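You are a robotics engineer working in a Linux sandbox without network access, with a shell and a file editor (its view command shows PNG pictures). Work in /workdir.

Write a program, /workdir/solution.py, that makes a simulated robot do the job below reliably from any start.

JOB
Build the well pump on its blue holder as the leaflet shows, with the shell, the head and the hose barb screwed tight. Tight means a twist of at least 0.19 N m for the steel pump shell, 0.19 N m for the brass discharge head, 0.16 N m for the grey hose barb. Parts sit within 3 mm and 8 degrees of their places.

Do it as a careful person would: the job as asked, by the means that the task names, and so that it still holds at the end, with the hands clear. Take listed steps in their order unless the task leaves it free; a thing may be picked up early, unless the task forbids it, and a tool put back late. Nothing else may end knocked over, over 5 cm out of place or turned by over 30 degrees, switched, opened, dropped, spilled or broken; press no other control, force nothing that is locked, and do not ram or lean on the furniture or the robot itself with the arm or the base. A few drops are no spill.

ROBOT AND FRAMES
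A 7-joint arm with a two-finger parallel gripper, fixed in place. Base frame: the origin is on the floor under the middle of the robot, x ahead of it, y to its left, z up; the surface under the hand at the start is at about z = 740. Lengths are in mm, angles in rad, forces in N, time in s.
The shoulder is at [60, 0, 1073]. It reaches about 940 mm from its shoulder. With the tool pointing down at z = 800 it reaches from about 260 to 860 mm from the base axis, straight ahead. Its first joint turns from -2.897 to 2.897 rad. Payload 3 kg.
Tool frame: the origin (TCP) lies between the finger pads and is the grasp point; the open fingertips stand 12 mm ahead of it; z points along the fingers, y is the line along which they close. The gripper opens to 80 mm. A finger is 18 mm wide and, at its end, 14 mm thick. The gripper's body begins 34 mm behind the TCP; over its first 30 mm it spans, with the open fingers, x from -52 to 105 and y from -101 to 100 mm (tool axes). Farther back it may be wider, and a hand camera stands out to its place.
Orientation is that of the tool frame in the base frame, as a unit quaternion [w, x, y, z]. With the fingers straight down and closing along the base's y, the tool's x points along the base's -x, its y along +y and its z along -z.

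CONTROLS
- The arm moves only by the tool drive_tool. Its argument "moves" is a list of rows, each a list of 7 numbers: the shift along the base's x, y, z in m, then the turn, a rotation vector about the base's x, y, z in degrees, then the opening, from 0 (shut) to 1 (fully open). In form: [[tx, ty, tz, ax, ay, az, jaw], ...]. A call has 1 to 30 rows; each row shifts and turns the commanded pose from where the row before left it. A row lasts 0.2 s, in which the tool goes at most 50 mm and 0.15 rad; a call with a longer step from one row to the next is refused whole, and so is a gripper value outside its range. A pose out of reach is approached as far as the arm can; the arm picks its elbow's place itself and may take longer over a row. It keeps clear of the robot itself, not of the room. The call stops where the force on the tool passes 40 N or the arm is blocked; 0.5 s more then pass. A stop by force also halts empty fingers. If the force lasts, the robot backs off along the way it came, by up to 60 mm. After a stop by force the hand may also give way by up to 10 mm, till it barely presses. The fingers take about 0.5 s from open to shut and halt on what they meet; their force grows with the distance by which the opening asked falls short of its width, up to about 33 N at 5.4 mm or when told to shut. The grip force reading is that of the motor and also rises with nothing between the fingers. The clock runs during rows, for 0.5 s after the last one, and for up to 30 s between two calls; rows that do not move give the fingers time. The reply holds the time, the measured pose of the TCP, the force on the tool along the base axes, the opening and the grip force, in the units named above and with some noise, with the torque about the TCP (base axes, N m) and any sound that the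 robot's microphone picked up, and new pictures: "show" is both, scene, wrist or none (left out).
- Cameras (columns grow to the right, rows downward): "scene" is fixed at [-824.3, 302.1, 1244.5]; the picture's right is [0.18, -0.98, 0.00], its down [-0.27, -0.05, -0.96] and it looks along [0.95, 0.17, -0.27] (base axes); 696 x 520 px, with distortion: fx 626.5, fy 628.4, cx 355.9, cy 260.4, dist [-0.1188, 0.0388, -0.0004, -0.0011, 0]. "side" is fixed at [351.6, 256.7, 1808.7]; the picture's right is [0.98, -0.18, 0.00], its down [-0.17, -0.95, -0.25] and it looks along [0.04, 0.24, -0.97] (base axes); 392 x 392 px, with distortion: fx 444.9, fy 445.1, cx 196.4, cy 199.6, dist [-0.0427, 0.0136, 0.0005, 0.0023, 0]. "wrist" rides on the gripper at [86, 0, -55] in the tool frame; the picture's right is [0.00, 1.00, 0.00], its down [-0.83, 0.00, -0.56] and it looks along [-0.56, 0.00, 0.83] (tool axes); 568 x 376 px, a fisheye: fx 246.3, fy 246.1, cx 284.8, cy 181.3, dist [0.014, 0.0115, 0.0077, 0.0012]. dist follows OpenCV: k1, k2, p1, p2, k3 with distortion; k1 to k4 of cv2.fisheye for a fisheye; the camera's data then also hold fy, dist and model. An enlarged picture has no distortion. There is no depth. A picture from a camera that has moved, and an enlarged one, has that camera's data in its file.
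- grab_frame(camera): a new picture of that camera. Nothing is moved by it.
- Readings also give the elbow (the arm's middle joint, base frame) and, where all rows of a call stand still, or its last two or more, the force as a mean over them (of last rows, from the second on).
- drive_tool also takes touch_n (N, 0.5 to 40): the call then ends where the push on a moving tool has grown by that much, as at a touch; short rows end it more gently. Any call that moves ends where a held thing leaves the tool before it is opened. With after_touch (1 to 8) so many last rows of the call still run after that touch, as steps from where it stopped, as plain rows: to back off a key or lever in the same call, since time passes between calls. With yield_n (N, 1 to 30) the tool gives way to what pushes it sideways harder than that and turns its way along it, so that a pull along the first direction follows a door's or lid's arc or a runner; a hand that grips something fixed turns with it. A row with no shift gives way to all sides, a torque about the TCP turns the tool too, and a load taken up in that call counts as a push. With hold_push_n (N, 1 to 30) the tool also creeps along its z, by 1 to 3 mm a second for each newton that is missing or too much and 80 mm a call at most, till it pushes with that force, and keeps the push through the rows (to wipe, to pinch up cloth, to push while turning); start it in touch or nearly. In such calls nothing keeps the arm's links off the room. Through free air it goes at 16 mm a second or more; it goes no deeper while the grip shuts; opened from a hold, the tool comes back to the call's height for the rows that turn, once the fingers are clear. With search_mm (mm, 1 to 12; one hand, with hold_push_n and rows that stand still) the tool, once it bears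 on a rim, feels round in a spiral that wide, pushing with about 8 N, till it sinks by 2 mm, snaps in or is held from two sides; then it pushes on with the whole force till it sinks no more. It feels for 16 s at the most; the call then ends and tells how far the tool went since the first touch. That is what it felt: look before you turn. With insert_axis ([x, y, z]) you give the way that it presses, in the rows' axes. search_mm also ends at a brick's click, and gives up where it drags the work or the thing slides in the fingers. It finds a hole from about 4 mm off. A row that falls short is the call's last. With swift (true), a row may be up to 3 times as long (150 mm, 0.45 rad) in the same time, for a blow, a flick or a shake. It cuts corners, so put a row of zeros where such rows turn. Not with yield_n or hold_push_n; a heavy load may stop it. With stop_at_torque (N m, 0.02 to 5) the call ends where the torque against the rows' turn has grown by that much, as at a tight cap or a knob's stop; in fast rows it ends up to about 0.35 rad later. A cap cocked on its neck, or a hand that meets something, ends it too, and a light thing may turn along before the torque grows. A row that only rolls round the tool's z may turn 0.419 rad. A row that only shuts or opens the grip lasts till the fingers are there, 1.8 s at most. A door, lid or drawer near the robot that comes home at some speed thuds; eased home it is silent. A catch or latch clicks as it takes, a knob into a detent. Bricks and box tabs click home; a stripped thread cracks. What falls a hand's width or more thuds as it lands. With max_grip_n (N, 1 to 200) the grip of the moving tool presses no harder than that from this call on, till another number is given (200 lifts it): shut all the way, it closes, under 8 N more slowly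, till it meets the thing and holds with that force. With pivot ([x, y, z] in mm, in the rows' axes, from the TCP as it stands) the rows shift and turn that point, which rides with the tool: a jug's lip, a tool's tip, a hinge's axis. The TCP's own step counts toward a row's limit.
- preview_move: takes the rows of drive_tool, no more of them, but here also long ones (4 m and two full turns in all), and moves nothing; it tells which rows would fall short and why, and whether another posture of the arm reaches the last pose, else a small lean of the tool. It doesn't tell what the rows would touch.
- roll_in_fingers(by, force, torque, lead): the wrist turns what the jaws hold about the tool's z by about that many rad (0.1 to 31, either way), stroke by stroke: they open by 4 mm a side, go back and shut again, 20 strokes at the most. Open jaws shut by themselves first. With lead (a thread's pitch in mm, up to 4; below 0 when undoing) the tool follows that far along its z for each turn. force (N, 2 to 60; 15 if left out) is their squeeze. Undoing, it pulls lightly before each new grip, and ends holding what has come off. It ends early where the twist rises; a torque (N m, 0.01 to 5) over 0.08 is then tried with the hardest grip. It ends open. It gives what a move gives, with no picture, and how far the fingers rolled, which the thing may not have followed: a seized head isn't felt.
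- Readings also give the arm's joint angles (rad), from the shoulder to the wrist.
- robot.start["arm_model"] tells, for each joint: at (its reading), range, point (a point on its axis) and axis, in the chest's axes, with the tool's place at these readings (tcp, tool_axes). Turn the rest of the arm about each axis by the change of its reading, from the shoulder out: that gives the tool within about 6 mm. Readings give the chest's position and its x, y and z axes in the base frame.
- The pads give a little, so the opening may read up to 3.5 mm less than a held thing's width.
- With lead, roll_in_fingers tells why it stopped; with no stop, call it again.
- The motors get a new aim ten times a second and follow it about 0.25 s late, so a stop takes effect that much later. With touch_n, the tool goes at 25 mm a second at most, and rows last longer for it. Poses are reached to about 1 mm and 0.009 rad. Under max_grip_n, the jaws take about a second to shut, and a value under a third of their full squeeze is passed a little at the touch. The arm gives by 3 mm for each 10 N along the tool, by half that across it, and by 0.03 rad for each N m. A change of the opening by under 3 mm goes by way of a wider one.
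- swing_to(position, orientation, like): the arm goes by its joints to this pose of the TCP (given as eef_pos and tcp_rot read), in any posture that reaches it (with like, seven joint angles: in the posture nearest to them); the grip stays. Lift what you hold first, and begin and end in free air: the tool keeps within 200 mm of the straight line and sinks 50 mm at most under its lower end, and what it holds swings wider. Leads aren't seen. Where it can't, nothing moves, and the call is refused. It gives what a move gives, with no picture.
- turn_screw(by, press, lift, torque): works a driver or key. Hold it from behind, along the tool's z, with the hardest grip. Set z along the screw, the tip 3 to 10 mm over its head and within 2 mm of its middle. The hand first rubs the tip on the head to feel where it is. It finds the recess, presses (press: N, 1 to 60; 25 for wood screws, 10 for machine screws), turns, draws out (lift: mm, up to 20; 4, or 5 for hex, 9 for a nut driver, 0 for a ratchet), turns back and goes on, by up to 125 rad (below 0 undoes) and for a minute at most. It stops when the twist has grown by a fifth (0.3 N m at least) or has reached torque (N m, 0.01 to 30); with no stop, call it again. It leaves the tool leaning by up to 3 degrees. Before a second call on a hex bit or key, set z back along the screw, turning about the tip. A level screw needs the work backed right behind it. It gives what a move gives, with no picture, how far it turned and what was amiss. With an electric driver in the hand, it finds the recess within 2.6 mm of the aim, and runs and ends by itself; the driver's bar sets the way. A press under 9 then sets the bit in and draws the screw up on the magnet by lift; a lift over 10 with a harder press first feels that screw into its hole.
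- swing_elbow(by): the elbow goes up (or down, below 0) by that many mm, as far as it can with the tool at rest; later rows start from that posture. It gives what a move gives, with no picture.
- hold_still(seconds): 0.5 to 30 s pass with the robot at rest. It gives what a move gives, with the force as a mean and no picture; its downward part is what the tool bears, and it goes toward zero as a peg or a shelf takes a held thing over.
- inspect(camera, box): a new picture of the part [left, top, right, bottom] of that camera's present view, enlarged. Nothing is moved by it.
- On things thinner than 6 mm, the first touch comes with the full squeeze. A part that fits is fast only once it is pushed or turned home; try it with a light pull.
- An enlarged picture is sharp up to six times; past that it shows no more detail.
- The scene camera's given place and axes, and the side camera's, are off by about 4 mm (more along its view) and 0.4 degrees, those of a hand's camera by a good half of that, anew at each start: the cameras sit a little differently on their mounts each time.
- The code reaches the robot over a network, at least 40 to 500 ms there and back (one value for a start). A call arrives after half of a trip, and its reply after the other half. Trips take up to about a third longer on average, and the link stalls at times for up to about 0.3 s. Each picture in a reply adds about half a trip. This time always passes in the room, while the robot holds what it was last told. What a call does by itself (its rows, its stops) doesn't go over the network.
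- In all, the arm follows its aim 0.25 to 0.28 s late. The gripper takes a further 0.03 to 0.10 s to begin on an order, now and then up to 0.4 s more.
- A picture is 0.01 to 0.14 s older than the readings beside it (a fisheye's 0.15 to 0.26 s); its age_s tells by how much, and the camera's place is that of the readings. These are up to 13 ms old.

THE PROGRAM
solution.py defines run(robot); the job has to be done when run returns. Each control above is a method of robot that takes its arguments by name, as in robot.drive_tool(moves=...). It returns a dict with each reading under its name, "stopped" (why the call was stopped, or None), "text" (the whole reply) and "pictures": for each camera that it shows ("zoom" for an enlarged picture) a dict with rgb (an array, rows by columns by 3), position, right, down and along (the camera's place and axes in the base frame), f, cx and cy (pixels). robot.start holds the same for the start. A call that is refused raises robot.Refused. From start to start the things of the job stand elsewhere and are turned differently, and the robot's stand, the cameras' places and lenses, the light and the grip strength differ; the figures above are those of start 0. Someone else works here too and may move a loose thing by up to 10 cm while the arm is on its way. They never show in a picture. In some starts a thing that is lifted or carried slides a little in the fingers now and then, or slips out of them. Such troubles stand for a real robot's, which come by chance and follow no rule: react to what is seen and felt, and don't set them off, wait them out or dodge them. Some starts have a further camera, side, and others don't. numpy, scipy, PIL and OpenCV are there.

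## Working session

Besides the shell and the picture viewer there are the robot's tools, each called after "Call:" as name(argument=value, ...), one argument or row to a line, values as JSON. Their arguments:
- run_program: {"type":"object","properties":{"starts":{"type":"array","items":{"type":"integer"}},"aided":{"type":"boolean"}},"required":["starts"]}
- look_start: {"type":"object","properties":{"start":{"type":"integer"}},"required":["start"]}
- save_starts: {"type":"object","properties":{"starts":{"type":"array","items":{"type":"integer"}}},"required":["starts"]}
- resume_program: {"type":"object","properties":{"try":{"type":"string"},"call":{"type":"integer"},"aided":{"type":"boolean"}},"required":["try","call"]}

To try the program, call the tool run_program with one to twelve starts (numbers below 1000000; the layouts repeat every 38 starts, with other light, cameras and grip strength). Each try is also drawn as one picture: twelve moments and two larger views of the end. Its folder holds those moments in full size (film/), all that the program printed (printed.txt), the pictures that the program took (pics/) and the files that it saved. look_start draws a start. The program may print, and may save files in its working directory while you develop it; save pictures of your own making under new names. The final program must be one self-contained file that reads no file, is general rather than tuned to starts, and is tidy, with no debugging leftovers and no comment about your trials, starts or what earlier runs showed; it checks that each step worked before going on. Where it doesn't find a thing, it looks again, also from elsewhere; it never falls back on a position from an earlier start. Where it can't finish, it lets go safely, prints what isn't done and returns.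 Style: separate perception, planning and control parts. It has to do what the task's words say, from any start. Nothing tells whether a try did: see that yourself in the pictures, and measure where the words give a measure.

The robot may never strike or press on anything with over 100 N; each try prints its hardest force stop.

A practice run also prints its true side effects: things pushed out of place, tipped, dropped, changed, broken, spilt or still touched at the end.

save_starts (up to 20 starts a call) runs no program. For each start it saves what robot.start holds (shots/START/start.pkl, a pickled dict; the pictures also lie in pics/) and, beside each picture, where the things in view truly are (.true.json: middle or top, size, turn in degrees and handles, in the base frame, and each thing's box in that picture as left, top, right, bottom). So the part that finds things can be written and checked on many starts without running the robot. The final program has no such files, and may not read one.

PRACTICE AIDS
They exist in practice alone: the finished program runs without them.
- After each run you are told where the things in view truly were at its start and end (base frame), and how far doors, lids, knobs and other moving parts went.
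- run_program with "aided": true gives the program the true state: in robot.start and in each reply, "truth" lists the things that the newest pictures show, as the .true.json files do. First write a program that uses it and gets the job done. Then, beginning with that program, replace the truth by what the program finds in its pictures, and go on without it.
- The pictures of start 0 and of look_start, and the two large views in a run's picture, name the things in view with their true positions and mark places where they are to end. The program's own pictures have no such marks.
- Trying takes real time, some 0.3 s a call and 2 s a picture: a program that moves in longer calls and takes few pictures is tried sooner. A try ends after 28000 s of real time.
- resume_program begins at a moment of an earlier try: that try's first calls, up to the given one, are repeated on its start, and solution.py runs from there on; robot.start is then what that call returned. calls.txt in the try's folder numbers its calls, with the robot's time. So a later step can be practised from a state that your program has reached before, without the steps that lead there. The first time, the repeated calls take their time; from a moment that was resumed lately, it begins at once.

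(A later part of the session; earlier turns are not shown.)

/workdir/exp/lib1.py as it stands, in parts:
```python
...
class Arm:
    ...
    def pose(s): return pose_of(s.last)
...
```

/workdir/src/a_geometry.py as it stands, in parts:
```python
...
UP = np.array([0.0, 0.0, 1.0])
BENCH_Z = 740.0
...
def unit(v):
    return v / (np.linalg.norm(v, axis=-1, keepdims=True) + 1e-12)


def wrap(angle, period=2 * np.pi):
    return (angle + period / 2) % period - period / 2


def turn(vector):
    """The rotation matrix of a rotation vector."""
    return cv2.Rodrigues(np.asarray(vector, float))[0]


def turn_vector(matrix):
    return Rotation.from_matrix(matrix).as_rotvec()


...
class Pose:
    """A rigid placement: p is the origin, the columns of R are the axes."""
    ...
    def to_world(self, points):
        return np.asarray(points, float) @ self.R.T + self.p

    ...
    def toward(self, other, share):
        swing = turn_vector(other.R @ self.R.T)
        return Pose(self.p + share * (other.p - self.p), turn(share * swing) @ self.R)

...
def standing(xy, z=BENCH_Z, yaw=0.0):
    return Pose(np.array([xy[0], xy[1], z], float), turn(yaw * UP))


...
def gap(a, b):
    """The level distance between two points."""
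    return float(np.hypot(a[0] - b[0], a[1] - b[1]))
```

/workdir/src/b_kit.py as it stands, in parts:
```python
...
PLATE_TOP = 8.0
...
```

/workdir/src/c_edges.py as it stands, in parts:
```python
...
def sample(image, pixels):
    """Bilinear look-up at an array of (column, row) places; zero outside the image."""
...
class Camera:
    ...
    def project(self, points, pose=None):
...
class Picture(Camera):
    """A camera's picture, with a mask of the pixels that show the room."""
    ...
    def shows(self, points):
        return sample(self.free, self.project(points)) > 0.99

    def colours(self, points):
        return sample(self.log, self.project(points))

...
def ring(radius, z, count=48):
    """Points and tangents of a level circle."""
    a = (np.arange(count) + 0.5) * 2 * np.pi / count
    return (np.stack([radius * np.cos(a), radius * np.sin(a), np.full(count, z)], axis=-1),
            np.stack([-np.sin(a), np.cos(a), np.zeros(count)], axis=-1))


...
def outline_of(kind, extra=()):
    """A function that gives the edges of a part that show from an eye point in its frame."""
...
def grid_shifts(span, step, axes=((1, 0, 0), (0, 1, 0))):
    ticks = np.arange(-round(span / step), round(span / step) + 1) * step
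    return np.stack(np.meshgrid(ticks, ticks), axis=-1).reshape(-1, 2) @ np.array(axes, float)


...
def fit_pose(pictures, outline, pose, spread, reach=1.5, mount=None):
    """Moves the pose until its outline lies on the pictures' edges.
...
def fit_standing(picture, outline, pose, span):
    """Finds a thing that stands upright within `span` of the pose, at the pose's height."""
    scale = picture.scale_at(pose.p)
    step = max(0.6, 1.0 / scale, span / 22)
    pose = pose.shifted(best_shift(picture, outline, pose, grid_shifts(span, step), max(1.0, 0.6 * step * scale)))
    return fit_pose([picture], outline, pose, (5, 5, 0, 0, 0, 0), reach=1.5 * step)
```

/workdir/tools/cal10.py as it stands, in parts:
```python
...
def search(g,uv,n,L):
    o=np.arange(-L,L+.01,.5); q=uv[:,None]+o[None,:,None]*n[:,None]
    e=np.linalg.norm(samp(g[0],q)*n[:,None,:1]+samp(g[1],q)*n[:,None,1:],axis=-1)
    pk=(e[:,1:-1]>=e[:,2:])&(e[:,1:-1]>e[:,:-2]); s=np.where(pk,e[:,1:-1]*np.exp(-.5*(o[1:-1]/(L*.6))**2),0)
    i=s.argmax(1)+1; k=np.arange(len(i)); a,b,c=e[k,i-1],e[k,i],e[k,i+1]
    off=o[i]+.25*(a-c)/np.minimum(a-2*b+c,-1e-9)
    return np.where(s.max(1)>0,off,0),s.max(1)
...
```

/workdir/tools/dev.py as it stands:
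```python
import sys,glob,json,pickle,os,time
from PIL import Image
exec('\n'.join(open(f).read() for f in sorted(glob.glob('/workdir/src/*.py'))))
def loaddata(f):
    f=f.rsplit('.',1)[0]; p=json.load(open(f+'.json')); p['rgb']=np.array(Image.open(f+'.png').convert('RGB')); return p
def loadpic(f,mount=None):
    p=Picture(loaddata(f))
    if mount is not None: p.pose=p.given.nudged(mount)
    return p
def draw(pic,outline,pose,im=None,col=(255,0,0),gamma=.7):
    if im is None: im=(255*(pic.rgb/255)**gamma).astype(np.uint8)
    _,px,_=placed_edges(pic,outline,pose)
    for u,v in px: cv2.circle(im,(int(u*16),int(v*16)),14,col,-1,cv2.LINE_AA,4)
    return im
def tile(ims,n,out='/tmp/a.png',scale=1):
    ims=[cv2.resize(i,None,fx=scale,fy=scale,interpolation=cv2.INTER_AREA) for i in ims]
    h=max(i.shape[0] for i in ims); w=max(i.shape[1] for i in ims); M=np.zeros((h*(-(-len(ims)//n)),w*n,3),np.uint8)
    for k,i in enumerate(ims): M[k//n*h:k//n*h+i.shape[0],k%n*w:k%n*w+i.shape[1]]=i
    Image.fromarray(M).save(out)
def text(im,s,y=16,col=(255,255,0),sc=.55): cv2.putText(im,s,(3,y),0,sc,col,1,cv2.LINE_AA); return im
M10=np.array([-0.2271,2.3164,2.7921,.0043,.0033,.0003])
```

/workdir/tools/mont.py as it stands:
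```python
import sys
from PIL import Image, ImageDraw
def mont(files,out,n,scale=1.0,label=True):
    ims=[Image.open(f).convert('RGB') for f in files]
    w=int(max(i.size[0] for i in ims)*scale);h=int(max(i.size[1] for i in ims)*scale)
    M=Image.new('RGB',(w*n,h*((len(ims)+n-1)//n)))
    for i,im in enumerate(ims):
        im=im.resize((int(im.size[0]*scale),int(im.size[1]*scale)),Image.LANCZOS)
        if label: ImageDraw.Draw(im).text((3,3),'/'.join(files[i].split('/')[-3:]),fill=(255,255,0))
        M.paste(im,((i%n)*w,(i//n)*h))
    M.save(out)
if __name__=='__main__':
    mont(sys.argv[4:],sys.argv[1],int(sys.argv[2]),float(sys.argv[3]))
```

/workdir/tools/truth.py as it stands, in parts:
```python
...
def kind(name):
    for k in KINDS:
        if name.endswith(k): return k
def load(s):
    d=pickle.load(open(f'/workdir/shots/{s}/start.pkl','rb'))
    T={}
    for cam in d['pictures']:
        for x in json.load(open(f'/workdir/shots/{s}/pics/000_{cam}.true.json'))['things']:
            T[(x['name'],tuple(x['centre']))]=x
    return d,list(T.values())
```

Call:
run_program(
  starts=[10],
)

```text
start 10: the program ran to its end; ended at 295 s after 209 calls; force stops 0; side effects: none; picture: runs/008_start10/film.png
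truly, at the start (base frame, mm): intake screen middle [564.0, 541.0, 751.0], turned -106.0 degrees; cream impeller middle [142.0, 591.0, 750.0], turned 176.0 degrees; black diffuser middle [62.0, 346.0, 752.0], turned 171.0 degrees; cream impeller middle [475.0, 516.0, 750.0], turned 20.0 degrees; black diffuser middle [134.0, 318.0, 752.0], turned 179.0 degrees; cream impeller middle [72.0, 427.0, 750.0], turned -60.0 degrees; black diffuser middle [75.0, 527.0, 752.0], turned 45.0 degrees; cream impeller middle [203.0, 561.0, 750.0], turned 72.0 degrees; black diffuser middle [217.0, 442.0, 752.0], turned -87.0 degrees; green top bearing middle [434.0, 443.0, 750.0], turned -3.0 degrees; orange check poppet middle [411.0, 627.0, 752.0], turned 16.0 degrees; steel pump shell middle [595.0, 672.0, 794.0], turned 157.0 degrees; brass discharge head middle [347.0, 356.0, 762.0], turned -176.0 degrees; grey hose barb middle [323.0, 652.0, 762.0], turned -142.0 degrees
truly, at the end (base frame, mm): intake screen middle [564.0, 541.0, 751.0], turned -106.0 degrees; cream impeller middle [142.0, 591.0, 750.0], turned 176.0 degrees; black diffuser middle [62.0, 346.0, 752.0], turned 171.0 degrees; cream impeller middle [475.0, 516.0, 750.0], turned 20.0 degrees; black diffuser middle [134.0, 318.0, 752.0], turned 179.0 degrees; cream impeller middle [72.0, 427.0, 750.0], turned -60.0 degrees; black diffuser middle [75.0, 527.0, 752.0], turned 45.0 degrees; cream impeller middle [203.0, 561.0, 750.0], turned 72.0 degrees; black diffuser middle [217.0, 442.0, 752.0], turned -87.0 degrees; green top bearing middle [434.0, 443.0, 750.0], turned -3.0 degrees; orange check poppet middle [411.0, 627.0, 752.0], turned 16.0 degrees; steel pump shell middle [595.0, 672.0, 794.0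], turned 157.0 degrees; brass discharge head middle [347.0, 356.0, 762.0], turned -176.0 degrees; grey hose barb middle [323.0, 652.0, 762.0], turned -142.0 degrees; well pump leaflet middle [294.0, 814.0, 873.0], turned 6.0 degrees
17.7] F[-0.6, -0.5, -0.5] T[0.02, -0.01, 0.02] op80.2 ff0.0 q[0.33, 0.5, 1.03, 1.74, 2.69, -0.49, 0.25] 
barb 100 30 t239.6 p[279.3, 570.9, 1037.5] err[-22.3 -85.6  94.2][  1.8  13.8 -97.2] F[-0.7, -0.4, -1.0] T[0.03, 0.0, -0.01] op80.2 ff0.1 q[0.44, 0.44, 0.9, 1.72, 2.8, -0.49, 0.24] 
barb 260 30 t242.6 p[277.5, 570.4, 1037.8] err[-64.1 -70.   94.5][ 13.6  -4.6 103.4] F[0.0, 0.2, -0.8] T[0.04, 0.01, 0.03] op80.2 ff0.0 q[0.37, 0.47, 1.0, 1.74, 2.71, -0.49, 0.28] 
barb 180 -15 t247.0 p[251.8, 520.9, 1025.4] err[17.8 89.5 94.3][-19.4 -83.4 136.3] F[0.3, 0.5, -0.1] T[0.03, 0.0, 0.0] op80.2 ff0.0 q[0.64, 0.04, 0.64, 2.17, 2.83, -0.08, 0.71] 
poppet 180 0 t251.2 p[251.9, 521.1, 1035.6] err[-85.2  26.1  95. ][-13.9 -69.4 153.6] F[0.1, -0.6, 0.3] T[0.01, 0.0, 0.0] op80.2 ff0.1 q[0.73, 0.02, 0.59, 2.19, 2.56, -0.09, 1.02] 
poppet 120 0 t257.8 p[207.2, 595.2, 1032.5] err[-52.6 -29.8  91.9][  60.3   37.2 -152.4] F[0.7, 0.3, -0.6] T[-0.03, 0.03, -0.03] op80.2 ff0.1 q[2.32, 0.62, -0.93, 1.71, 2.73, -0.5, 1.7] 
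poppet 240 0 t263.6 p[330.2, 528.3, 1034.7] err[-158.1   31.2   94.1][ 34.9 -52.1 126.9] F[-0.3, -1.1, 0.3] T[-0.01, 0.0, -0.01] op80.2 ff0.1 q[-0.12, 0.86, 1.42, 1.78, 2.69, -0.52, -0.14] 
poppet 100 30 t268.6 p[292.4, 578.0, 1034.6] err[-95.6 -57.   92.1][   0.7   25.7 -128.1] F[0.2, 0.2, 0.5] T[0.0, -0.01, 0.01] op80.2 ff0.0 q[1.18, 0.35, 0.13, 1.69, 2.73, -0.49, 1.14] 
poppet 260 30 t272.1 p[296.8, 575.9, 1035.5] err[-133.1  -35.7   93. ][22.6 -1.5 86.7] F[0.4, 0.1, -0.1] T[0.0, 0.0, 0.02] op80.2 ff0.0 q[0.55, 0.43, 0.78, 1.69, 2.72, -0.49, 0.74] 
poppet 180 -15 t277.6 p[263.8, 529.4, 1012.4] err[-31.  109.9  91.8][-19.4 -72.9 121.4] F[-0.3, 0.7, 0.4] T[-0.02, -0.01, 0.0] op80.2 ff0.1 q[2.29, 0.18, -0.98, 2.16, 2.56, -0.06, 1.56] 
shell 180 0 t282.6 p[375.1, 607.6, 1037.3] err[-147.4   26.6   90.5][-10.6 -53.5 137.7] F[0.3, 0.5, 1.5] T[0.01, 0.02, 0.01] op80.2 ff0.0 q[0.92, 0.51, 0.3, 1.45, 2.76, -0.5, 1.09] 
shell 130 0 t285.7 p[372.6, 614.0, 1037.7] err[-106.1  -55.    90.9][  37.5   47.7 -157.2] F[-0.5, -0.3, -0.1] T[0.01, 0.0, -0.01] op80.2 ff0.1 q[1.06, 0.52, 0.15, 1.42, 2.78, -0.5, 1.18] 
shell 230 0 t288.9 p[390.2, 600.7, 1036.3] err[-227.9   42.7   89.5][ 14.9 -46.1  99.7] F[0.9, 0.9, -0.6] T[0.01, 0.02, 0.0] op80.2 ff0.1 q[0.62, 0.57, 0.61, 1.44, 2.76, -0.5, 0.84] 
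shell 180 -10 t294.1 p[300.6, 600.7, 1014.8] err[-206.5   39.1   90.6][-33.1 -56.7  98.8] F[-0.3, -0.3, 0.3] T[0.01, 0.01, 0.02] op80.2 ff0.1 q[2.08, 0.7, -0.88, 1.6, 2.83, -0.47, 2.01]
```

```bash
cd /workdir && cut -c1-60,60-230 runs/008_start10/printed.txt | sed 's/F\[.*q\[/q[/' | head -40
```

```text
holder 180 0 t5.1 p[252.2, 409.1, 1003.8] err[-1.6  0.  -0.8][ 0.1 -0.1 -0.1] q[0.7, -0.22, 0.43, 2.48, 0.12, 0.86, -0.09] 
holder 120 0 t9.9 p[172.3, 527.2, 1004.3] err[ 0.5 -0.5 -0.3][-0.3 -0.   0.1] q[0.73, 0.06, 0.64, 2.18, -0.05, 0.91, 1.32] 
holder 240 0 t16.4 p[397.1, 420.2, 1004.2] err[-0.5 -0.6 -0.4][-0.1  0.1 -0.1] q[0.45, 0.06, 0.45, 2.19, -0.03, 0.91, -1.26] 
holder 100 30 t23.2 p[282.4, 548.4, 1051.7] err[-0.2 -0.1 -0.7][-0.3 -0.   0.2] q[0.67, 0.24, 0.4, 1.85, 0.44, 1.23, 1.16] 
holder 260 30 t30.7 p[343.6, 519.3, 1051.4] err[ 0.1 -0.3 -1. ][-0.  -0.  -0.1] q[0.64, 0.28, 0.64, 1.83, -0.68, 1.34, -1.0] 
holder 180 -15 t36.3 p[236.3, 371.5, 960.1] err[ 0.5  0.4 -1. ][ 0.   0.1 -0.3] q[0.66, -0.36, 0.54, 2.81, 0.42, 0.4, -0.29] 
screen 180 0 t41.8 p[530.0, 506.8, 832.6] err[-2.3 -0.1  0.5][0.2 0.1 0. ] q[0.53, 0.77, 0.34, 1.61, -0.32, 0.81, 0.19] 
screen 120 0 t47.9 p[518.5, 551.3, 829.0] err[-0.1 -0.2 -3.1][0.2 0.1 0. ] q[0.73, 0.83, 0.18, 1.48, -0.18, 0.85, 1.2] 
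screen 240 0 t55.5 p[576.3, 497.2, 831.6] err[-1.3  0.7 -0.5][ 0.   0.  -0.2] q[0.4, 0.88, 0.47, 1.46, -0.46, 0.91, -0.86] 
screen 100 30 t63.6 p[565.3, 540.4, 843.9] err[ 1.1 -0.5 -0.6][ 0.  -0.  -0.2] q[0.51, 1.02, 0.31, 1.14, 0.26, 1.18, 1.16] 
screen 260 30 t68.5 p[562.6, 538.5, 840.8] err[-1.3 -2.7 -3.7][   0.1    0.  -139.3] q[0.53, 1.22, 0.42, 0.77, 0.03, 1.5, 0.95] 
screen 180 -15 t75.9 p[517.3, 490.4, 816.6] err[-1.7 -2.3 -0.7][ 66.9  72.  -98.6] q[0.06, 0.86, 0.71, 1.93, 2.53, 0.53, -0.7] 
impeller 180 0 t81.0 p[380.4, 396.5, 935.7] err[ 0.2 -1.7 -2.9][  43.9   54.3 -120.6] q[-0.56, 0.27, 1.42, 2.47, 2.42, 0.31, -0.18] 
impeller 120 0 t86.3 p[324.8, 537.0, 936.4] err[-0.8 -2.2 -2.2][  68.8  -10.5 -121. ] q[-0.95, -0.98, 2.16, 1.72, 2.75, -0.49, 1.28] 
impeller 240 0 t93.6 p[491.6, 472.5, 828.8] err[-0.2 -0.1 -2.3][ -25.    65.2 -120.5] q[-1.81, -1.11, 2.16, 1.65, 1.7, 1.78, 0.24] 
impeller 100 30 t100.7 p[478.6, 503.9, 841.6] err[  3.4 -12.   -1.9][  10.8    4.2 -103.9] q[-1.32, -0.9, 2.25, 1.96, 2.09, 0.38, 1.72] 
impeller 260 30 t109.9 p[478.2, 502.7, 838.9] err[  3.4 -13.5  -4.6][ -11.8   -0.3 -103.8] q[-2.05, -1.29, 2.43, 0.72, 0.78, 1.99, 0.16] 
impeller 180 -15 t117.7 p[328.2, 315.6, 917.4] err[  2.3 -15.1  -1.2][ 42.5  66.8 -68. ] q[-0.61, -0.24, 1.21, 2.8, 1.87, 1.14, -0.31] 
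bearing 180 0 t122.3 p[408.8, 390.2, 827.6] err[  4.8 -17.2  -3.5][ 30.8  50.3 -86. ] q[-1.5, -0.67, 2.15, 2.37, 1.94, 1.27, 0.02] 
bearing 120 0 t127.7 p[287.7, 453.2, 974.8] err[  2.5 -16.5  36.2][ 59.   -1.5 -86. ] q[-0.39, -0.68, 1.7, 2.37, 2.72, 0.04, 0.69] 
bearing 240 0 t134.9 p[454.5, 385.0, 867.4] err[  4.7 -14.2  36.3][-28.1  51.7 -86. ] q[-0.07, 0.8, 0.73, 1.77, 0.22, 1.32, 0.24] 
bearing 100 30 t143.5 p[438.8, 426.5, 878.9] err[  4.6 -16.4  35.4][  10.8    3.7 -103.8] q[-1.06, -0.76, 2.02, 2.27, 2.15, 0.43, 1.63] 
bearing 260 30 t152.1 p[439.1, 429.2, 880.5] err[  5.3 -14.   37. ][ -11.5   -0.1 -104. ] q[-1.79, -0.91, 2.35, 1.44, 0.65, 1.77, -0.0] 
bearing 180 -15 t159.3 p[396.1, 378.3, 852.5] err[  4.7 -14.3  36.2][ 44.   65.9 -68.3] q[-1.53, -0.54, 2.17, 2.5, 2.08, 1.3, -0.3] 
head 180 0 t164.3 p[322.2, 304.3, 879.3] err[  4.4 -15.4  36.2][ 29.8  51.1 -86.3] q[-1.23, -0.0, 1.85, 2.75, 1.65, 0.83, -0.1] 
head 120 0 t170.0 p[314.4, 333.2, 878.4] err[ 13.4 -30.   35.3][ 55.7   9.2 -69.8] q[-1.86, 0.02, 2.76, 2.74, 2.86, 0.51, -0.46] 
head 240 0 t175.8 p[334.5, 316.1, 879.1] err[-29.3   3.5  36. ][  -1.4   70.5 -136.5] q[-0.77, 1.22, 1.41, 2.33, 2.46, -0.41, -1.5] 
head 100 30 t181.6 p[328.3, 334.8, 911.8] err[-18.9 -21.1  56.3][ 13.5  -8.9 -78.5] q[-1.89, 0.04, 2.82, 2.56, 2.88, 0.09, -0.12] 
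head 260 30 t187.2 p[327.2, 334.8, 908.8] err[-19.6 -21.4  53.3][ -8.5 -20.  161.6] q[-0.65, 0.8, 1.49, 2.38, 2.52, -0.32, -0.86] 
head 180 -15 t193.9 p[304.9, 306.6, 883.3] err[-0.7  2.  55. ][  65.3   83.  -122.1] q[-1.51, 0.12, 2.29, 2.94, 2.85, 0.85, -0.23] 
diffuser 180 0 t199.2 p[201.6, 397.9, 886.9] err[ 0.2 -0.2 53.8][  23.    66.3 -145.2] q[-1.23, 0.05, 2.44, 2.72, 2.8, 0.43, -0.02] 
diffuser 120 0 t203.1 p[200.6, 401.3, 924.2] err[ 29.4 -32.3  91.1][ 44.2  37.2 -95.5] q[-1.58, 0.14, 2.8, 2.69, 2.88, 0.3, -0.02] 
diffuser 240 0 t208.0 p[242.3, 372.4, 1027.6] err[-72.8  45.5  87. ][ 34.4 -66.1 156.3] q[-0.7, 0.98, 1.81, 2.36, 2.69, -0.51, -0.85] 
diffuser 100 30 t213.0 p[186.5, 428.4, 1027.7] err[ -6.5 -17.6  85.2][   5.2    3.7 -115.6] q[-1.31, 0.12, 2.88, 2.38, 2.31, -0.48, 1.29] 
diffuser 260 30 t217.5 p[200.0, 424.4, 1025.5] err[-38.2  -5.6  83. ][  4.9  -4.9 131.3] q[-0.49, 0.54, 1.83, 2.26, 2.71, -0.49, -0.22] 
diffuser 180 -15 t222.0 p[185.0, 402.9, 912.9] err[-9.9 23.1 94.6][-19.3 -98.4 148. ] q[-1.53, 0.13, 2.78, 2.74, 2.88, 0.41, 0.3] 
barb 180 0 t227.2 p[262.9, 550.0, 1032.0] err[-8.8 25.3 95.2][ -7.1 -58.5 169. ] q[0.24, 0.44, 1.18, 1.88, 2.49, -0.46, 0.57] 
barb 120 0 t231.8 p[228.3, 592.0, 1029.9] err[ 41.2 -40.8  93.1][  38.3   33.3 -138.1] q[1.6, 0.35, -0.2, 1.72, 2.74, -0.48, 0.99] 
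barb 240 0 t236.2 p[280.3, 569.3, 1030.0] err[-127.3   25.4   93.2][ 20.1 -43.  117.7] q[0.33, 0.5, 1.03, 1.74, 2.69, -0.49, 0.25] 
barb 100 30 t239.6 p[279.3, 570.9, 1037.5] err[-22.3 -85.6  94.2][  1.8  13.8 -97.2] q[0.44, 0.44, 0.9, 1.72, 2.8, -0.49, 0.24] 
```

```bash
cd /workdir && cat > /tmp/fk.py <<'E'
exec(open('/workdir/tools/dev.py').read())
import re
np.set_printoptions(precision=3,suppress=True,linewidth=200)
d=pickle.load(open('/workdir/shots/10/start.pkl','rb')); m=d['arm_model']
at=np.array(m['at']); pt=np.array(m['point'])+d['chest position']; ax=unit(np.array(m['axis'])); T0=Pose(np.array(m['tcp'])+d['chest position'],np.array(m['tool_axes']).T)
def fk(q):
    T=Pose(np.zeros(3),np.eye(3)); P=[];A=[]
    for i in range(7):
        P.append(T.to_world(pt[i]));A.append(T.R@ax[i])
        R=turn(ax[i]*(q[i]-at[i])); T=T@Pose(pt[i]-R@pt[i],R)
    return T@T0,np.array(P),np.array(A)
def jac(q):
    T,P,A=fk(q); return T,np.r_[np.cross(A,T.p-P).T/1000,A.T]
rows=[]
for l in open('/workdir/runs/007_start10/printed.txt'):
    g=re.search(r'p(\[.*?\]).*q(\[.*?\])',l)
    if g: rows.append((np.array(eval(g[1])),np.array(eval(g[2]))))
print(np.array([fk(q)[0].p-p for p,q in rows])[::4])
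for (p0,q0),(p1,q1) in zip(rows,rows[1:]):
    if np.linalg.norm(p1-p0)<20: continue
    A=fk(q0)[0];B=fk(q1)[0]; q=q0.copy()
    for s in np.linspace(0,1,40):
        G=A.toward(B,s)
        for _ in range(2):
            T,J=jac(q); q=q+np.linalg.pinv(J)@np.r_[(G.p-T.p)/1000,turn_vector(G.R@T.R.T)]
    print(np.round(p1-p0),q1,q-q1)
print(fk(np.zeros(7)))
E
python3 /tmp/fk.py; head -20 runs/008_start10/calls.txt | cut -c1-200
```

```text
[[ 0.348 -0.918 -0.539]
 [-0.11   0.143  0.125]
 [-0.284 -0.198 -0.137]
 [-0.342  0.117 -0.572]
 [ 0.465 -0.168 -0.209]
 [-0.023 -0.029 -0.352]
 [-0.755 -0.453 -0.769]
 [ 0.092 -0.33  -0.033]
 [ 0.39  -0.104 -0.407]
 [ 0.748  0.291  0.392]
 [ 0.08   0.535 -0.008]
 [ 0.592 -0.063 -0.675]
 [ 0.34  -0.388  0.089]]
[-249.   -2.  171.] [ 0.723  0.335  0.426  2.021 -0.188  0.826  0.206] [ 0.01  -0.001 -0.01   0.     0.005 -0.001 -0.003]
[  1.   1. -62.] [ 0.752  0.45   0.386  2.033 -0.26   0.705  0.251] [ 0. -0. -0.  0.  0. -0. -0.]
[ 159.  -24. -115.] [ 0.628  0.833  0.283  1.71  -0.353  0.648 -0.288] [-0.033  0.008  0.037 -0.003 -0.044  0.009  0.026]
[-159.   23.  171.] [ 0.705  0.349  0.442  2.026 -0.202  0.81   0.218] [ 0.057 -0.009 -0.06   0.001  0.03  -0.004 -0.02 ]
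[ -0.  -1. -24.] [ 0.714  0.387  0.429  2.039 -0.229  0.764  0.234] [ 0.001 -0.    -0.001  0.     0.    -0.    -0.   ]
[ -98.  -97. -146.] [ 0.845  0.478  0.298  2.433 -0.51   0.284 -0.321] [-0.11   0.022  0.092 -0.013 -0.129  0.029  0.092]
[ 99.  97. 170.] [ 0.623  0.361  0.529  2.025 -0.244  0.815  0.239] [ 0.198 -0.031 -0.208  0.004  0.105 -0.013 -0.07 ]
[  0.   1. -59.] [ 0.661  0.473  0.478  2.032 -0.325  0.709  0.291] [-0.  0.  0. -0. -0.  0.  0.]
[-113.   21. -115.] [ 0.972  0.668  0.319  2.056 -0.436  0.478  1.412] [ 0.095 -0.018 -0.089  0.008  0.117 -0.021 -0.079]
[112. -22. 169.] [ 0.668  0.36   0.48   2.025 -0.227  0.808  0.232] [-0.149  0.035  0.158 -0.004 -0.091  0.016  0.06 ]
[-181. -222. -162.] [ 1.007  0.302  0.115  2.815 -0.918  0.045  0.988] [ 0.122 -0.011 -0.085  0.025  0.176 -0.03  -0.135]
[182. 221. 169.] [ 0.592  0.37   0.562  2.021 -0.269  0.822  0.262] [-0.054  0.014  0.058 -0.002 -0.033  0.006  0.022]
[  0.  -1. -58.] [ 0.632  0.475  0.508  2.039 -0.349  0.714  0.314] [-0.002  0.001  0.002 -0.    -0.002  0.     0.001]
[-175.   53. -113.] [ 0.995  0.73   0.419  1.977 -0.545  0.545  0.817] [ 0.027 -0.008 -0.027  0.003  0.034 -0.009 -0.021]
[174. -52. 171.] [ 0.588  0.372  0.567  2.023 -0.272  0.822  0.267] [-0.025  0.006  0.026 -0.001 -0.015  0.003  0.01 ]
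[-253. -194. -164.] [ 0.984  0.349  0.344  2.744 -1.026  0.134  1.286] [ 0.193 -0.026 -0.155  0.029  0.194 -0.055 -0.144]
[253. 194. 171.] [ 0.487  0.4    0.675  2.016 -0.333  0.834  0.3  ] [-0.069  0.025  0.076 -0.003 -0.05   0.012  0.033]
[-243. -112. -158.] [ 0.927  0.469  0.459  2.525 -0.836  0.276  1.112] [ 0.055 -0.014 -0.047  0.008  0.058 -0.019 -0.04 ]
[244. 112. 170.] [ 0.466  0.408  0.696  2.018 -0.354  0.834  0.318] [-0.035  0.013  0.038 -0.002 -0.025  0.006  0.017]
[-241.  -13. -162.] [ 0.958  0.63   0.508  2.218 -0.714  0.456  0.995] [ 0.012 -0.004 -0.011  0.002  0.014 -0.005 -0.009]
[240.  13. 169.] [ 0.454  0.41   0.71   2.018 -0.356  0.838  0.319] [-0.007  0.002  0.007 -0.    -0.005  0.001  0.003]
[ -0.  -0. -27.] [ 0.482  0.461  0.675  2.026 -0.4    0.789  0.347] [-0.003  0.001  0.003 -0.    -0.002  0.001  0.002]
[ 119.  -96. -141.] [ 0.405  0.695  0.433  2.044 -0.569  0.524  0.204] [-0.022  0.007  0.021 -0.003 -0.026  0.008  0.017]
[-118.   96.  170.] [ 0.466  0.403  0.698  2.016 -0.346  0.841  0.311] [ 0.014 -0.005 -0.015  0.001  0.01  -0.002 -0.006]
(Pose(p=array([ -27.919,   -0.048, 1979.936]), R=array([[ 1.,  0.,  0.],
       [ 0.,  1., -0.],
       [-0.,  0.,  1.]])), array([[  60.   ,    0.   , 1072.9  ],
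       [  60.   ,    0.   , 1072.9  ],
       [  59.94 ,   -0.031, 1388.901],
       [ 142.524,   -0.06 , 1388.94 ],
       [  60.087,   -0.041, 1772.933],
       [  60.087,   -0.041, 1772.933],
       [ -27.919,   -0.024, 1879.936]]), array([[ 0.,  0.,  1.],
       [ 0.,  1.,  0.],
       [-0., -0.,  1.],
       [ 0.,  1.,  0.],
       [ 0., -0.,  1.],
       [ 0.,  1.,  0.],
       [ 0., -0.,  1.]]))
1 1.0 s drive_tool
2 3.9 s drive_tool
3 5.1 s drive_tool
4 5.1 s inspect
5 6.2 s drive_tool
6 8.8 s drive_tool
7 9.9 s drive_tool
8 10.0 s inspect
9 11.0 s drive_tool
10 15.2 s drive_tool
11 16.4 s drive_tool
12 16.4 s inspect
13 17.5 s drive_tool
14 22.1 s drive_tool
15 23.2 s drive_tool
16 23.3 s inspect
17 24.3 s drive_tool
18 29.5 s drive_tool
19 30.7 s drive_tool
20 30.7 s inspect
```

```bash
cd /workdir && python3 tools/mont.py /tmp/a.png 4 0.72 shots/{1,7,10,15,21,27,35,36}/pics/000_scene.png; python3 tools/mont.py /tmp/b.png 4 1 shots/{1,7,10,15,21,27,35,36}/pics/000_side.png
```

```text
(no output)
```

View /tmp/a.png

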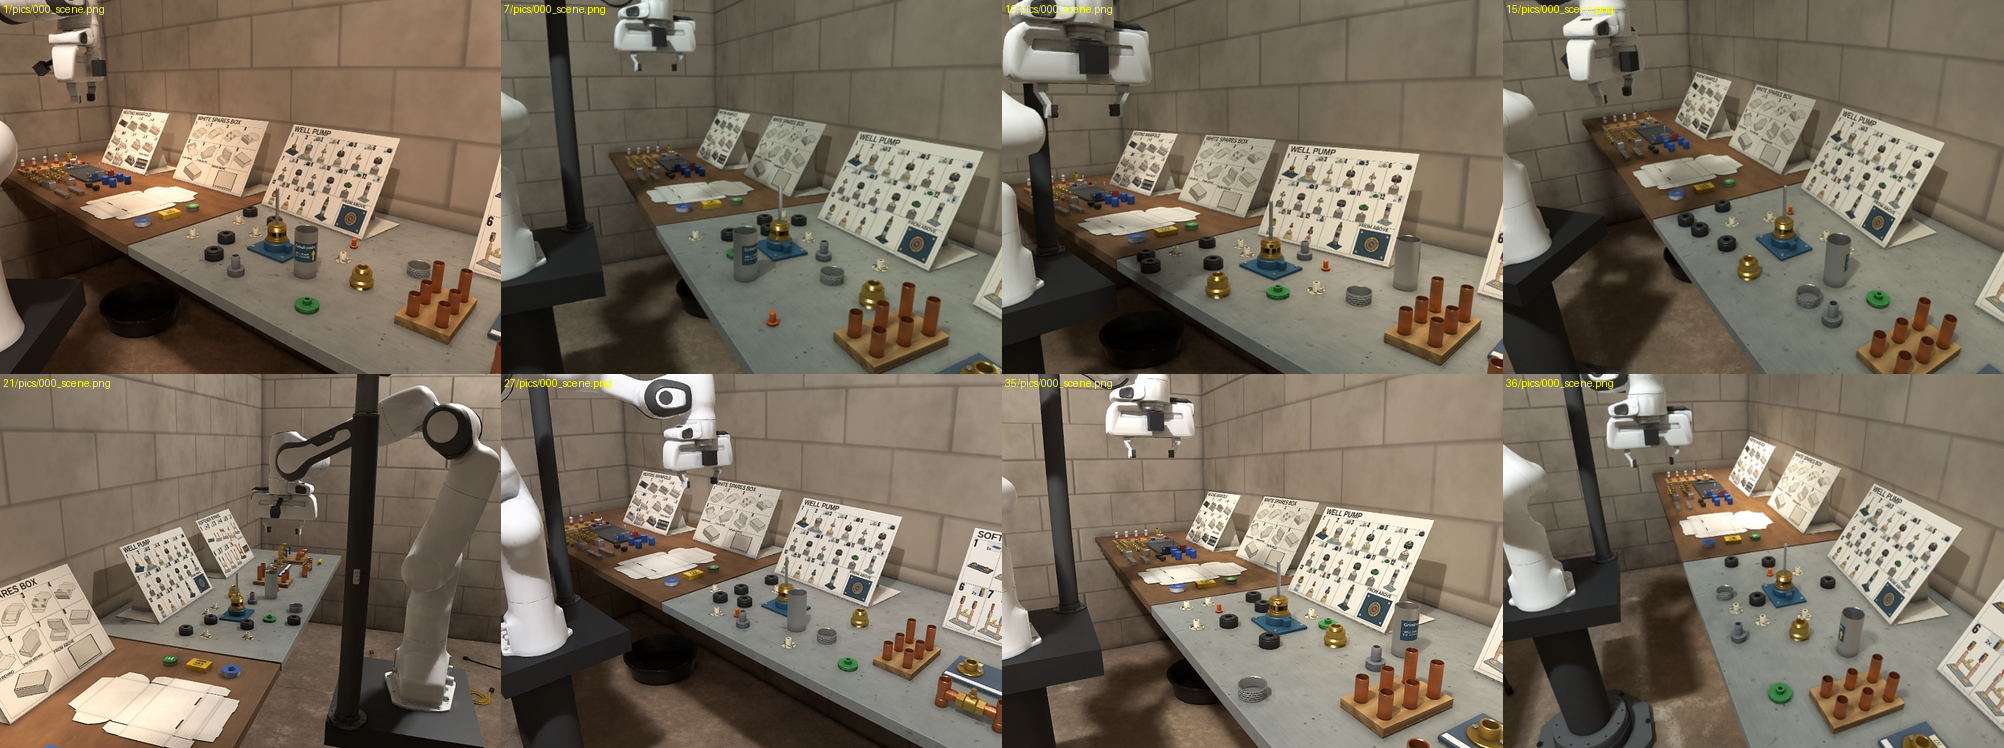

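View /tmp/b.png

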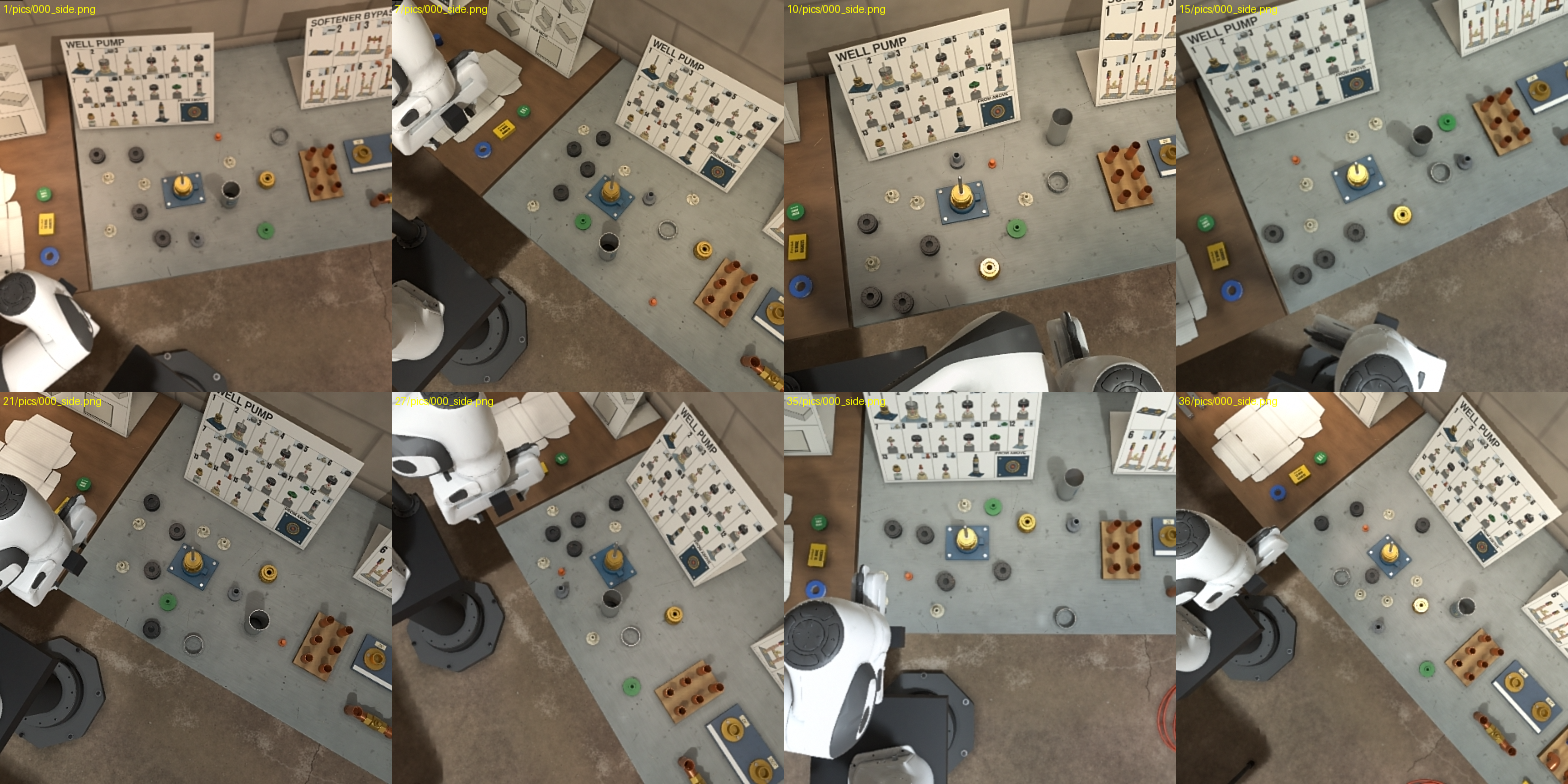

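```bash
cd /workdir && cat > /tmp/mast.py <<'E'
exec(open('/workdir/tools/dev.py').read())
P=[Picture(pickle.load(open(f'/workdir/shots/{s}/start.pkl','rb'))['pictures']['scene']) for s in range(38)]
xs,ys=np.meshgrid(np.arange(-300,200,4.),np.arange(-300,400,4.)); acc=0;cnt=1e-3
for p in P:
    for z in (1000,1100,1200):
        X=np.stack([xs,ys,0*xs+z],-1); ok=p.shows(X); acc=acc+ok*(p.colours(X).mean(-1)<np.log(15+45)); cnt=cnt+ok
m=acc/np.maximum(cnt,12); k=m>m.max()*.85; print(m.max(),xs[k].min(),xs[k].max(),ys[k].min(),ys[k].max())
for s in (0,10,21,35,1): print(s,P[s].pose.p)
tile([np.dstack([(m*255).astype(np.uint8)]*3)],1,scale=3)
E
python3 /tmp/mast.py
```

```text
0.8831054142153998 -216.0 -100.0 156.0 192.0
0 [-824.3  302.1 1244.5]
10 [1013.4 -149.9 1117. ]
21 [-1095.2    96.7  1359.9]
35 [1047.2  143.2 1117.2]
1 [ 531.3 -596.1 1176.1]
```

```bash
cd /workdir && cat > /tmp/hold.py <<'E'
exec(open('/workdir/tools/dev.py').read())
exec(open('/workdir/exp/lib1.py').read())
sys.path.insert(0,'/workdir/tools'); import truth
from scipy.ndimage import maximum_filter
def holder_guesses(picture):
    smooth = cv2.GaussianBlur(picture.log, (0, 0), 1.0)
    warmth = smooth[..., 0] - smooth[..., 2]
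    warmth -= np.median(warmth)
    blue, brass = ((-warmth - 0.25) / 0.35).clip(0, 1), ((warmth - 0.15) / 0.35).clip(0, 1)
    spots = grid_shifts(950, 8)
    spots = spots[np.hypot(spots[:, 0], spots[:, 1]) < 950] + BENCH_Z * UP
    spots = spots[picture.shows(spots)]
    def share(mask, points):
        return sample(mask, picture.project(spots[:, None] + points)).mean(axis=1)
    score = (share(blue, ring(44, PLATE_TOP, 10)[0]) * share(brass, ring(14, 62, 6)[0]) * (1 - share(blue, ring(100, 0, 10)[0])) ** 2)
    guesses = []
    while len(guesses) < 3 and len(score) and score.max() > 0.05:
        best = score.argmax(); guesses.append((float(score[best]), spots[best]))
        score[np.linalg.norm(spots - spots[best], axis=1) < 120] = 0
    return guesses
out={}
for s in range(38):
    d,T=truth.load(s); t=time.time(); r={}
    for cam in d['pictures']:
        r[cam]=holder_guesses(Picture(d['pictures'][cam]))
    p=Picture(d['pictures']['side']); g=r['side'][0][1]
    best=max((fit_pose([p],holder_outline,standing(g,740,y),(8,8,0,0,0,.3),reach=12) for y in np.arange(0,np.pi,np.pi/8)),key=lambda f:f.match)
    # correct by the parts' truth
    offs=[fit_standing(p,outline_of('diffuser'),standing(x['centre']),14).pose.p[:2]-x['centre'][:2] for x in T if truth.kind(x['name'])=='diffuser']
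    H=best.pose.p[:2]-np.median(offs,0); y=best.pose.yaw
    if (turn(y*UP)[:2,1]@H)<0: y+=np.pi
    out[s]=(H,wrap(y)); 
    print(s,H.round(),round(np.degrees(wrap(y))),round(np.hypot(*(H-[60,0]))),round(best.match,2),{c:[(round(a,2),round(gap(b,H))) for a,b in v] for c,v in r.items()},round(time.time()-t,1))
pickle.dump(out,open('/workdir/tools/holders.pkl','wb'))
E
python3 /tmp/hold.py
```

```text
0 [365. 590.] -1 665 0.51 {'scene': [(0.84, 3), (0.09, 455)], 'wrist': [(0.69, 15), (0.08, 407)], 'side': [(0.29, 11), (0.19, 405), (0.07, 466)]} 1.2
1 [604. 373.] -45 659 0.57 {'scene': [(0.81, 6), (0.07, 655)], 'wrist': [(0.78, 6), (0.2, 409), (0.11, 675)], 'side': [(0.26, 5), (0.18, 420)]} 1.2
2 [212. 541.] 0 562 0.51 {'scene': [(0.8, 6)], 'wrist': [(0.49, 12)], 'side': [(0.61, 5), (0.19, 404), (0.07, 450)]} 1.2
3 [ 229. -533.] -135 559 0.54 {'scene': [(0.79, 14), (0.33, 924)], 'wrist': [(0.47, 11), (0.19, 399), (0.08, 477)], 'side': [(0.56, 6), (0.18, 433)]} 1.0
4 [215. 639.] 0 658 0.51 {'scene': [(0.73, 12), (0.28, 880)], 'wrist': [(0.68, 18)], 'side': [(0.5, 9), (0.13, 440)]} 1.2
5 [602. 159.] -45 565 0.54 {'scene': [(0.66, 24), (0.37, 902), (0.32, 1039)], 'wrist': [(0.68, 12), (0.2, 382)], 'side': [(0.3, 9), (0.18, 417)]} 1.1
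6 [531. 372.] -45 600 0.54 {'scene': [(0.78, 23), (0.2, 442), (0.09, 601)], 'wrist': [(0.74, 5), (0.2, 420)], 'side': [(0.12, 13)]} 1.2
7 [214. 638.] 0 657 0.56 {'scene': [(0.83, 40), (0.21, 878), (0.05, 474)], 'wrist': [(0.73, 9)], 'side': [(0.5, 11), (0.19, 414), (0.07, 466)]} 1.2
8 [ -5. 817.] -88 820 0.27 {'scene': [(0.81, 933), (0.09, 583), (0.06, 1216)], 'wrist': [(0.6, 950), (0.1, 603)], 'side': [(0.47, 23), (0.18, 554)]} 1.1
9 [364. 487.] 0 574 0.56 {'scene': [(0.81, 20), (0.59, 975), (0.14, 1102)], 'wrist': [(0.58, 12)], 'side': [(0.38, 10), (0.2, 412), (0.07, 458)]} 1.1
10 [-81. 458.] -50 480 0.17 {'scene': [(0.98, 408), (0.29, 559), (0.09, 675)], 'wrist': [(0.7, 393)], 'side': [(0.19, 9), (0.16, 406), (0.05, 117)]} 1.1Traceback (most recent call last):
  File "/tmp/hold.py", line 26, in <module>
    p=Picture(d['pictures']['side']); g=r['side'][0][1]
                                        ~~~~~~~~~^^^
IndexError: list index out of range
```

```bash
cd /workdir && sed -i "s/g=r\['side'\]\[0\]\[1\]/g=max(r['wrist']+r['scene'],key=lambda c:c[0])[1]; g=max((fit_standing(p,holder_outline,standing(g,740,y),45) for y in np.arange(0,np.pi,np.pi\/4)),key=lambda f:f.match).pose.p/; s/for cam in d\['pictures'\]:/for cam in ('scene','wrist'):/" /tmp/hold.py && python3 /tmp/hold.py | cut -c1-170
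cat > /tmp/st.py <<'E'
exec(open('/workdir/tools/dev.py').read())
sys.path.insert(0,'/workdir/tools'); import truth
Hs=pickle.load(open('/workdir/tools/holders.pkl','rb')); ims=[]
for s in range(38):
    d,T=truth.load(s); H=standing(Hs[s][0],740,Hs[s][1]); p=Picture(d['pictures']['side'])
    x,y=np.meshgrid(np.arange(-420,620,3.),np.arange(420,-320,-3.))
    im=sample(p.rgb,p.project(H.to_world(np.stack([x,y,0*x],-1)))); im[::33,::3]=255; im[::3,7::33]=255
    ims.append(text(im.copy(),str(s)))
tile(ims[:30],6)
E
python3 /tmp/st.py
```

```text
0 [364. 588.] 0 662 0.5 {'scene': [(0.84, 6), (0.09, 453)], 'wrist': [(0.69, 13), (0.08, 405)]} 1.5
1 [604. 373.] -45 659 0.57 {'scene': [(0.81, 6), (0.07, 655)], 'wrist': [(0.78, 6), (0.2, 409), (0.11, 675)]} 1.8
2 [212. 541.] 0 562 0.52 {'scene': [(0.8, 6)], 'wrist': [(0.49, 12)]} 1.8
3 [ 229. -533.] -135 559 0.53 {'scene': [(0.79, 14), (0.33, 924)], 'wrist': [(0.47, 11), (0.19, 399), (0.08, 477)]} 1.7
4 [215. 639.] 0 658 0.5 {'scene': [(0.73, 12), (0.28, 879)], 'wrist': [(0.68, 18)]} 1.6
5 [601. 160.] -54 565 0.47 {'scene': [(0.66, 25), (0.37, 902), (0.32, 1038)], 'wrist': [(0.68, 13), (0.2, 381)]} 1.6
6 [530. 370.] -44 598 0.55 {'scene': [(0.78, 23), (0.2, 442), (0.09, 600)], 'wrist': [(0.74, 3), (0.2, 420)]} 1.4
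7 [214. 638.] 0 657 0.55 {'scene': [(0.83, 40), (0.21, 878), (0.05, 474)], 'wrist': [(0.73, 9)]} 1.5
8 [635. 121.] -46 588 0.59 {'scene': [(0.81, 13), (0.09, 384), (0.06, 270)], 'wrist': [(0.6, 5), (0.1, 372)]} 1.4
9 [364. 487.] 0 574 0.57 {'scene': [(0.81, 20), (0.59, 975), (0.14, 1102)], 'wrist': [(0.58, 12)]} 1.2
10 [313. 539.] 0 596 0.64 {'scene': [(0.98, 7), (0.29, 939), (0.09, 1058)], 'wrist': [(0.7, 10)]} 1.2
11 [164. 637.] 0 645 0.47 {'scene': [(0.8, 30), (0.2, 470)], 'wrist': [(0.66, 6)]} 1.3
12 [497. 264.] -45 511 0.6 {'scene': [(0.89, 24), (0.2, 469)], 'wrist': [(0.73, 12)]} 1.2
13 [215. 589.] 0 609 0.55 {'scene': [(0.75, 20), (0.13, 109), (0.05, 376)], 'wrist': [(0.65, 16), (0.08, 438)]} 1.2
14 [266. 539.] 0 577 0.59 {'scene': [(0.8, 11)], 'wrist': [(0.41, 5), (0.05, 494)]} 1.2
15 [704. 194.] -46 673 0.55 {'scene': [(0.71, 10), (0.39, 957)], 'wrist': [(0.73, 13), (0.22, 408)]} 1.6
16 [249. 654.] -45 681 0.55 {'scene': [(0.8, 9), (0.12, 916), (0.09, 666)], 'wrist': [(0.35, 14), (0.09, 637)]} 1.8
17 [497. 264.] -45 510 0.56 {'scene': [(0.78, 18), (0.2, 431)], 'wrist': [(0.57, 1)]} 1.6
18 [265. 488.] 0 529 0.57 {'scene': [(0.79, 22), (0.44, 881), (0.18, 1026)], 'wrist': [(0.63, 7)]} 1.6
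19 [216. 632.] -1 651 0.51 {'scene': [(0.81, 16), (0.2, 881)], 'wrist': [(0.1, 25)]} 1.4
20 [ 485. -165.] -90 456 0.55 {'scene': [(0.8, 14), (0.09, 505)], 'wrist': [(0.71, 14), (0.35, 894), (0.14, 420)]} 1.7
21 [364. 639.] 0 707 0.53 {'scene': [(0.8, 20), (0.1, 469), (0.1, 866)], 'wrist': [(0.7, 14)]} 1.6
22 [567. 335.] -45 607 0.5 {'scene': [(0.76, 17), (0.17, 437), (0.05, 423)], 'wrist': [(0.76, 17)]} 1.6
23 [314. 538.] 0 595 0.49 {'scene': [(0.9, 6), (0.35, 915), (0.13, 1036)], 'wrist': [(0.76, 14)]} 1.6
24 [ 538. -164.] -90 506 0.54 {'scene': [(0.72, 12), (0.3, 596), (0.16, 909)], 'wrist': [(0.58, 5), (0.18, 382), (0.13, 887)]} 1.4
25 [264. 539.] 0 576 0.55 {'scene': [(0.75, 17), (0.26, 913)], 'wrist': [(0.06, 19)]} 1.7
26 [162. 540.] 0 550 0.5 {'scene': [(0.76, 13), (0.23, 915), (0.19, 318)], 'wrist': [(0.59, 11)]} 1.8
27 [360. 641.] 0 708 0.53 {'scene': [(0.44, 8), (0.41, 930)], 'wrist': [(0.71, 12)]} 1.7
28 [315. 538.] 0 596 0.51 {'scene': [(0.77, 16), (0.22, 884), (0.13, 1076)], 'wrist': [(0.51, 4)]} 1.7
29 [265. 588.] 0 623 0.56 {'scene': [(0.85, 12), (0.29, 938), (0.08, 488)], 'wrist': [(0.66, 8)]} 1.4
30 [311. 488.] 0 549 0.54 {'scene': [(0.92, 23), (0.2, 952), (0.11, 1073)], 'wrist': [(0.4, 9)]} 1.3
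31 [264. 638.] 0 670 0.61 {'scene': [(0.8, 16), (0.15, 914)], 'wrist': [(0.67, 10)]} 1.2
32 [ 488. -165.] -90 459 0.55 {'scene': [(0.72, 32), (0.46, 895), (0.08, 491)], 'wrist': [(0.64, 3), (0.23, 893), (0.16, 389)]} 1.3
33 [264. 489.] 0 530 0.59 {'scene': [(0.87, 12), (0.33, 1027), (0.13, 906)], 'wrist': [(0.73, 8)]} 1.3
34 [566. 192.] -45 541 0.58 {'scene': [(0.86, 39)], 'wrist': [(0.72, 10), (0.09, 413)]} 1.5
35 [215. 634.] 0 653 0.53 {'scene': [(0.92, 28), (0.3, 831), (0.12, 490)], 'wrist': [(0.68, 3)]} 1.3
36 [264. 688.] 0 718 0.59 {'scene': [(0.71, 22), (0.14, 881)], 'wrist': [(0.72, 8)]} 1.6
37 [265. 489.] 0 530 0.47 {'scene': [(0.74, 9), (0.5, 988), (0.12, 838)], 'wrist': []} 1.1
```

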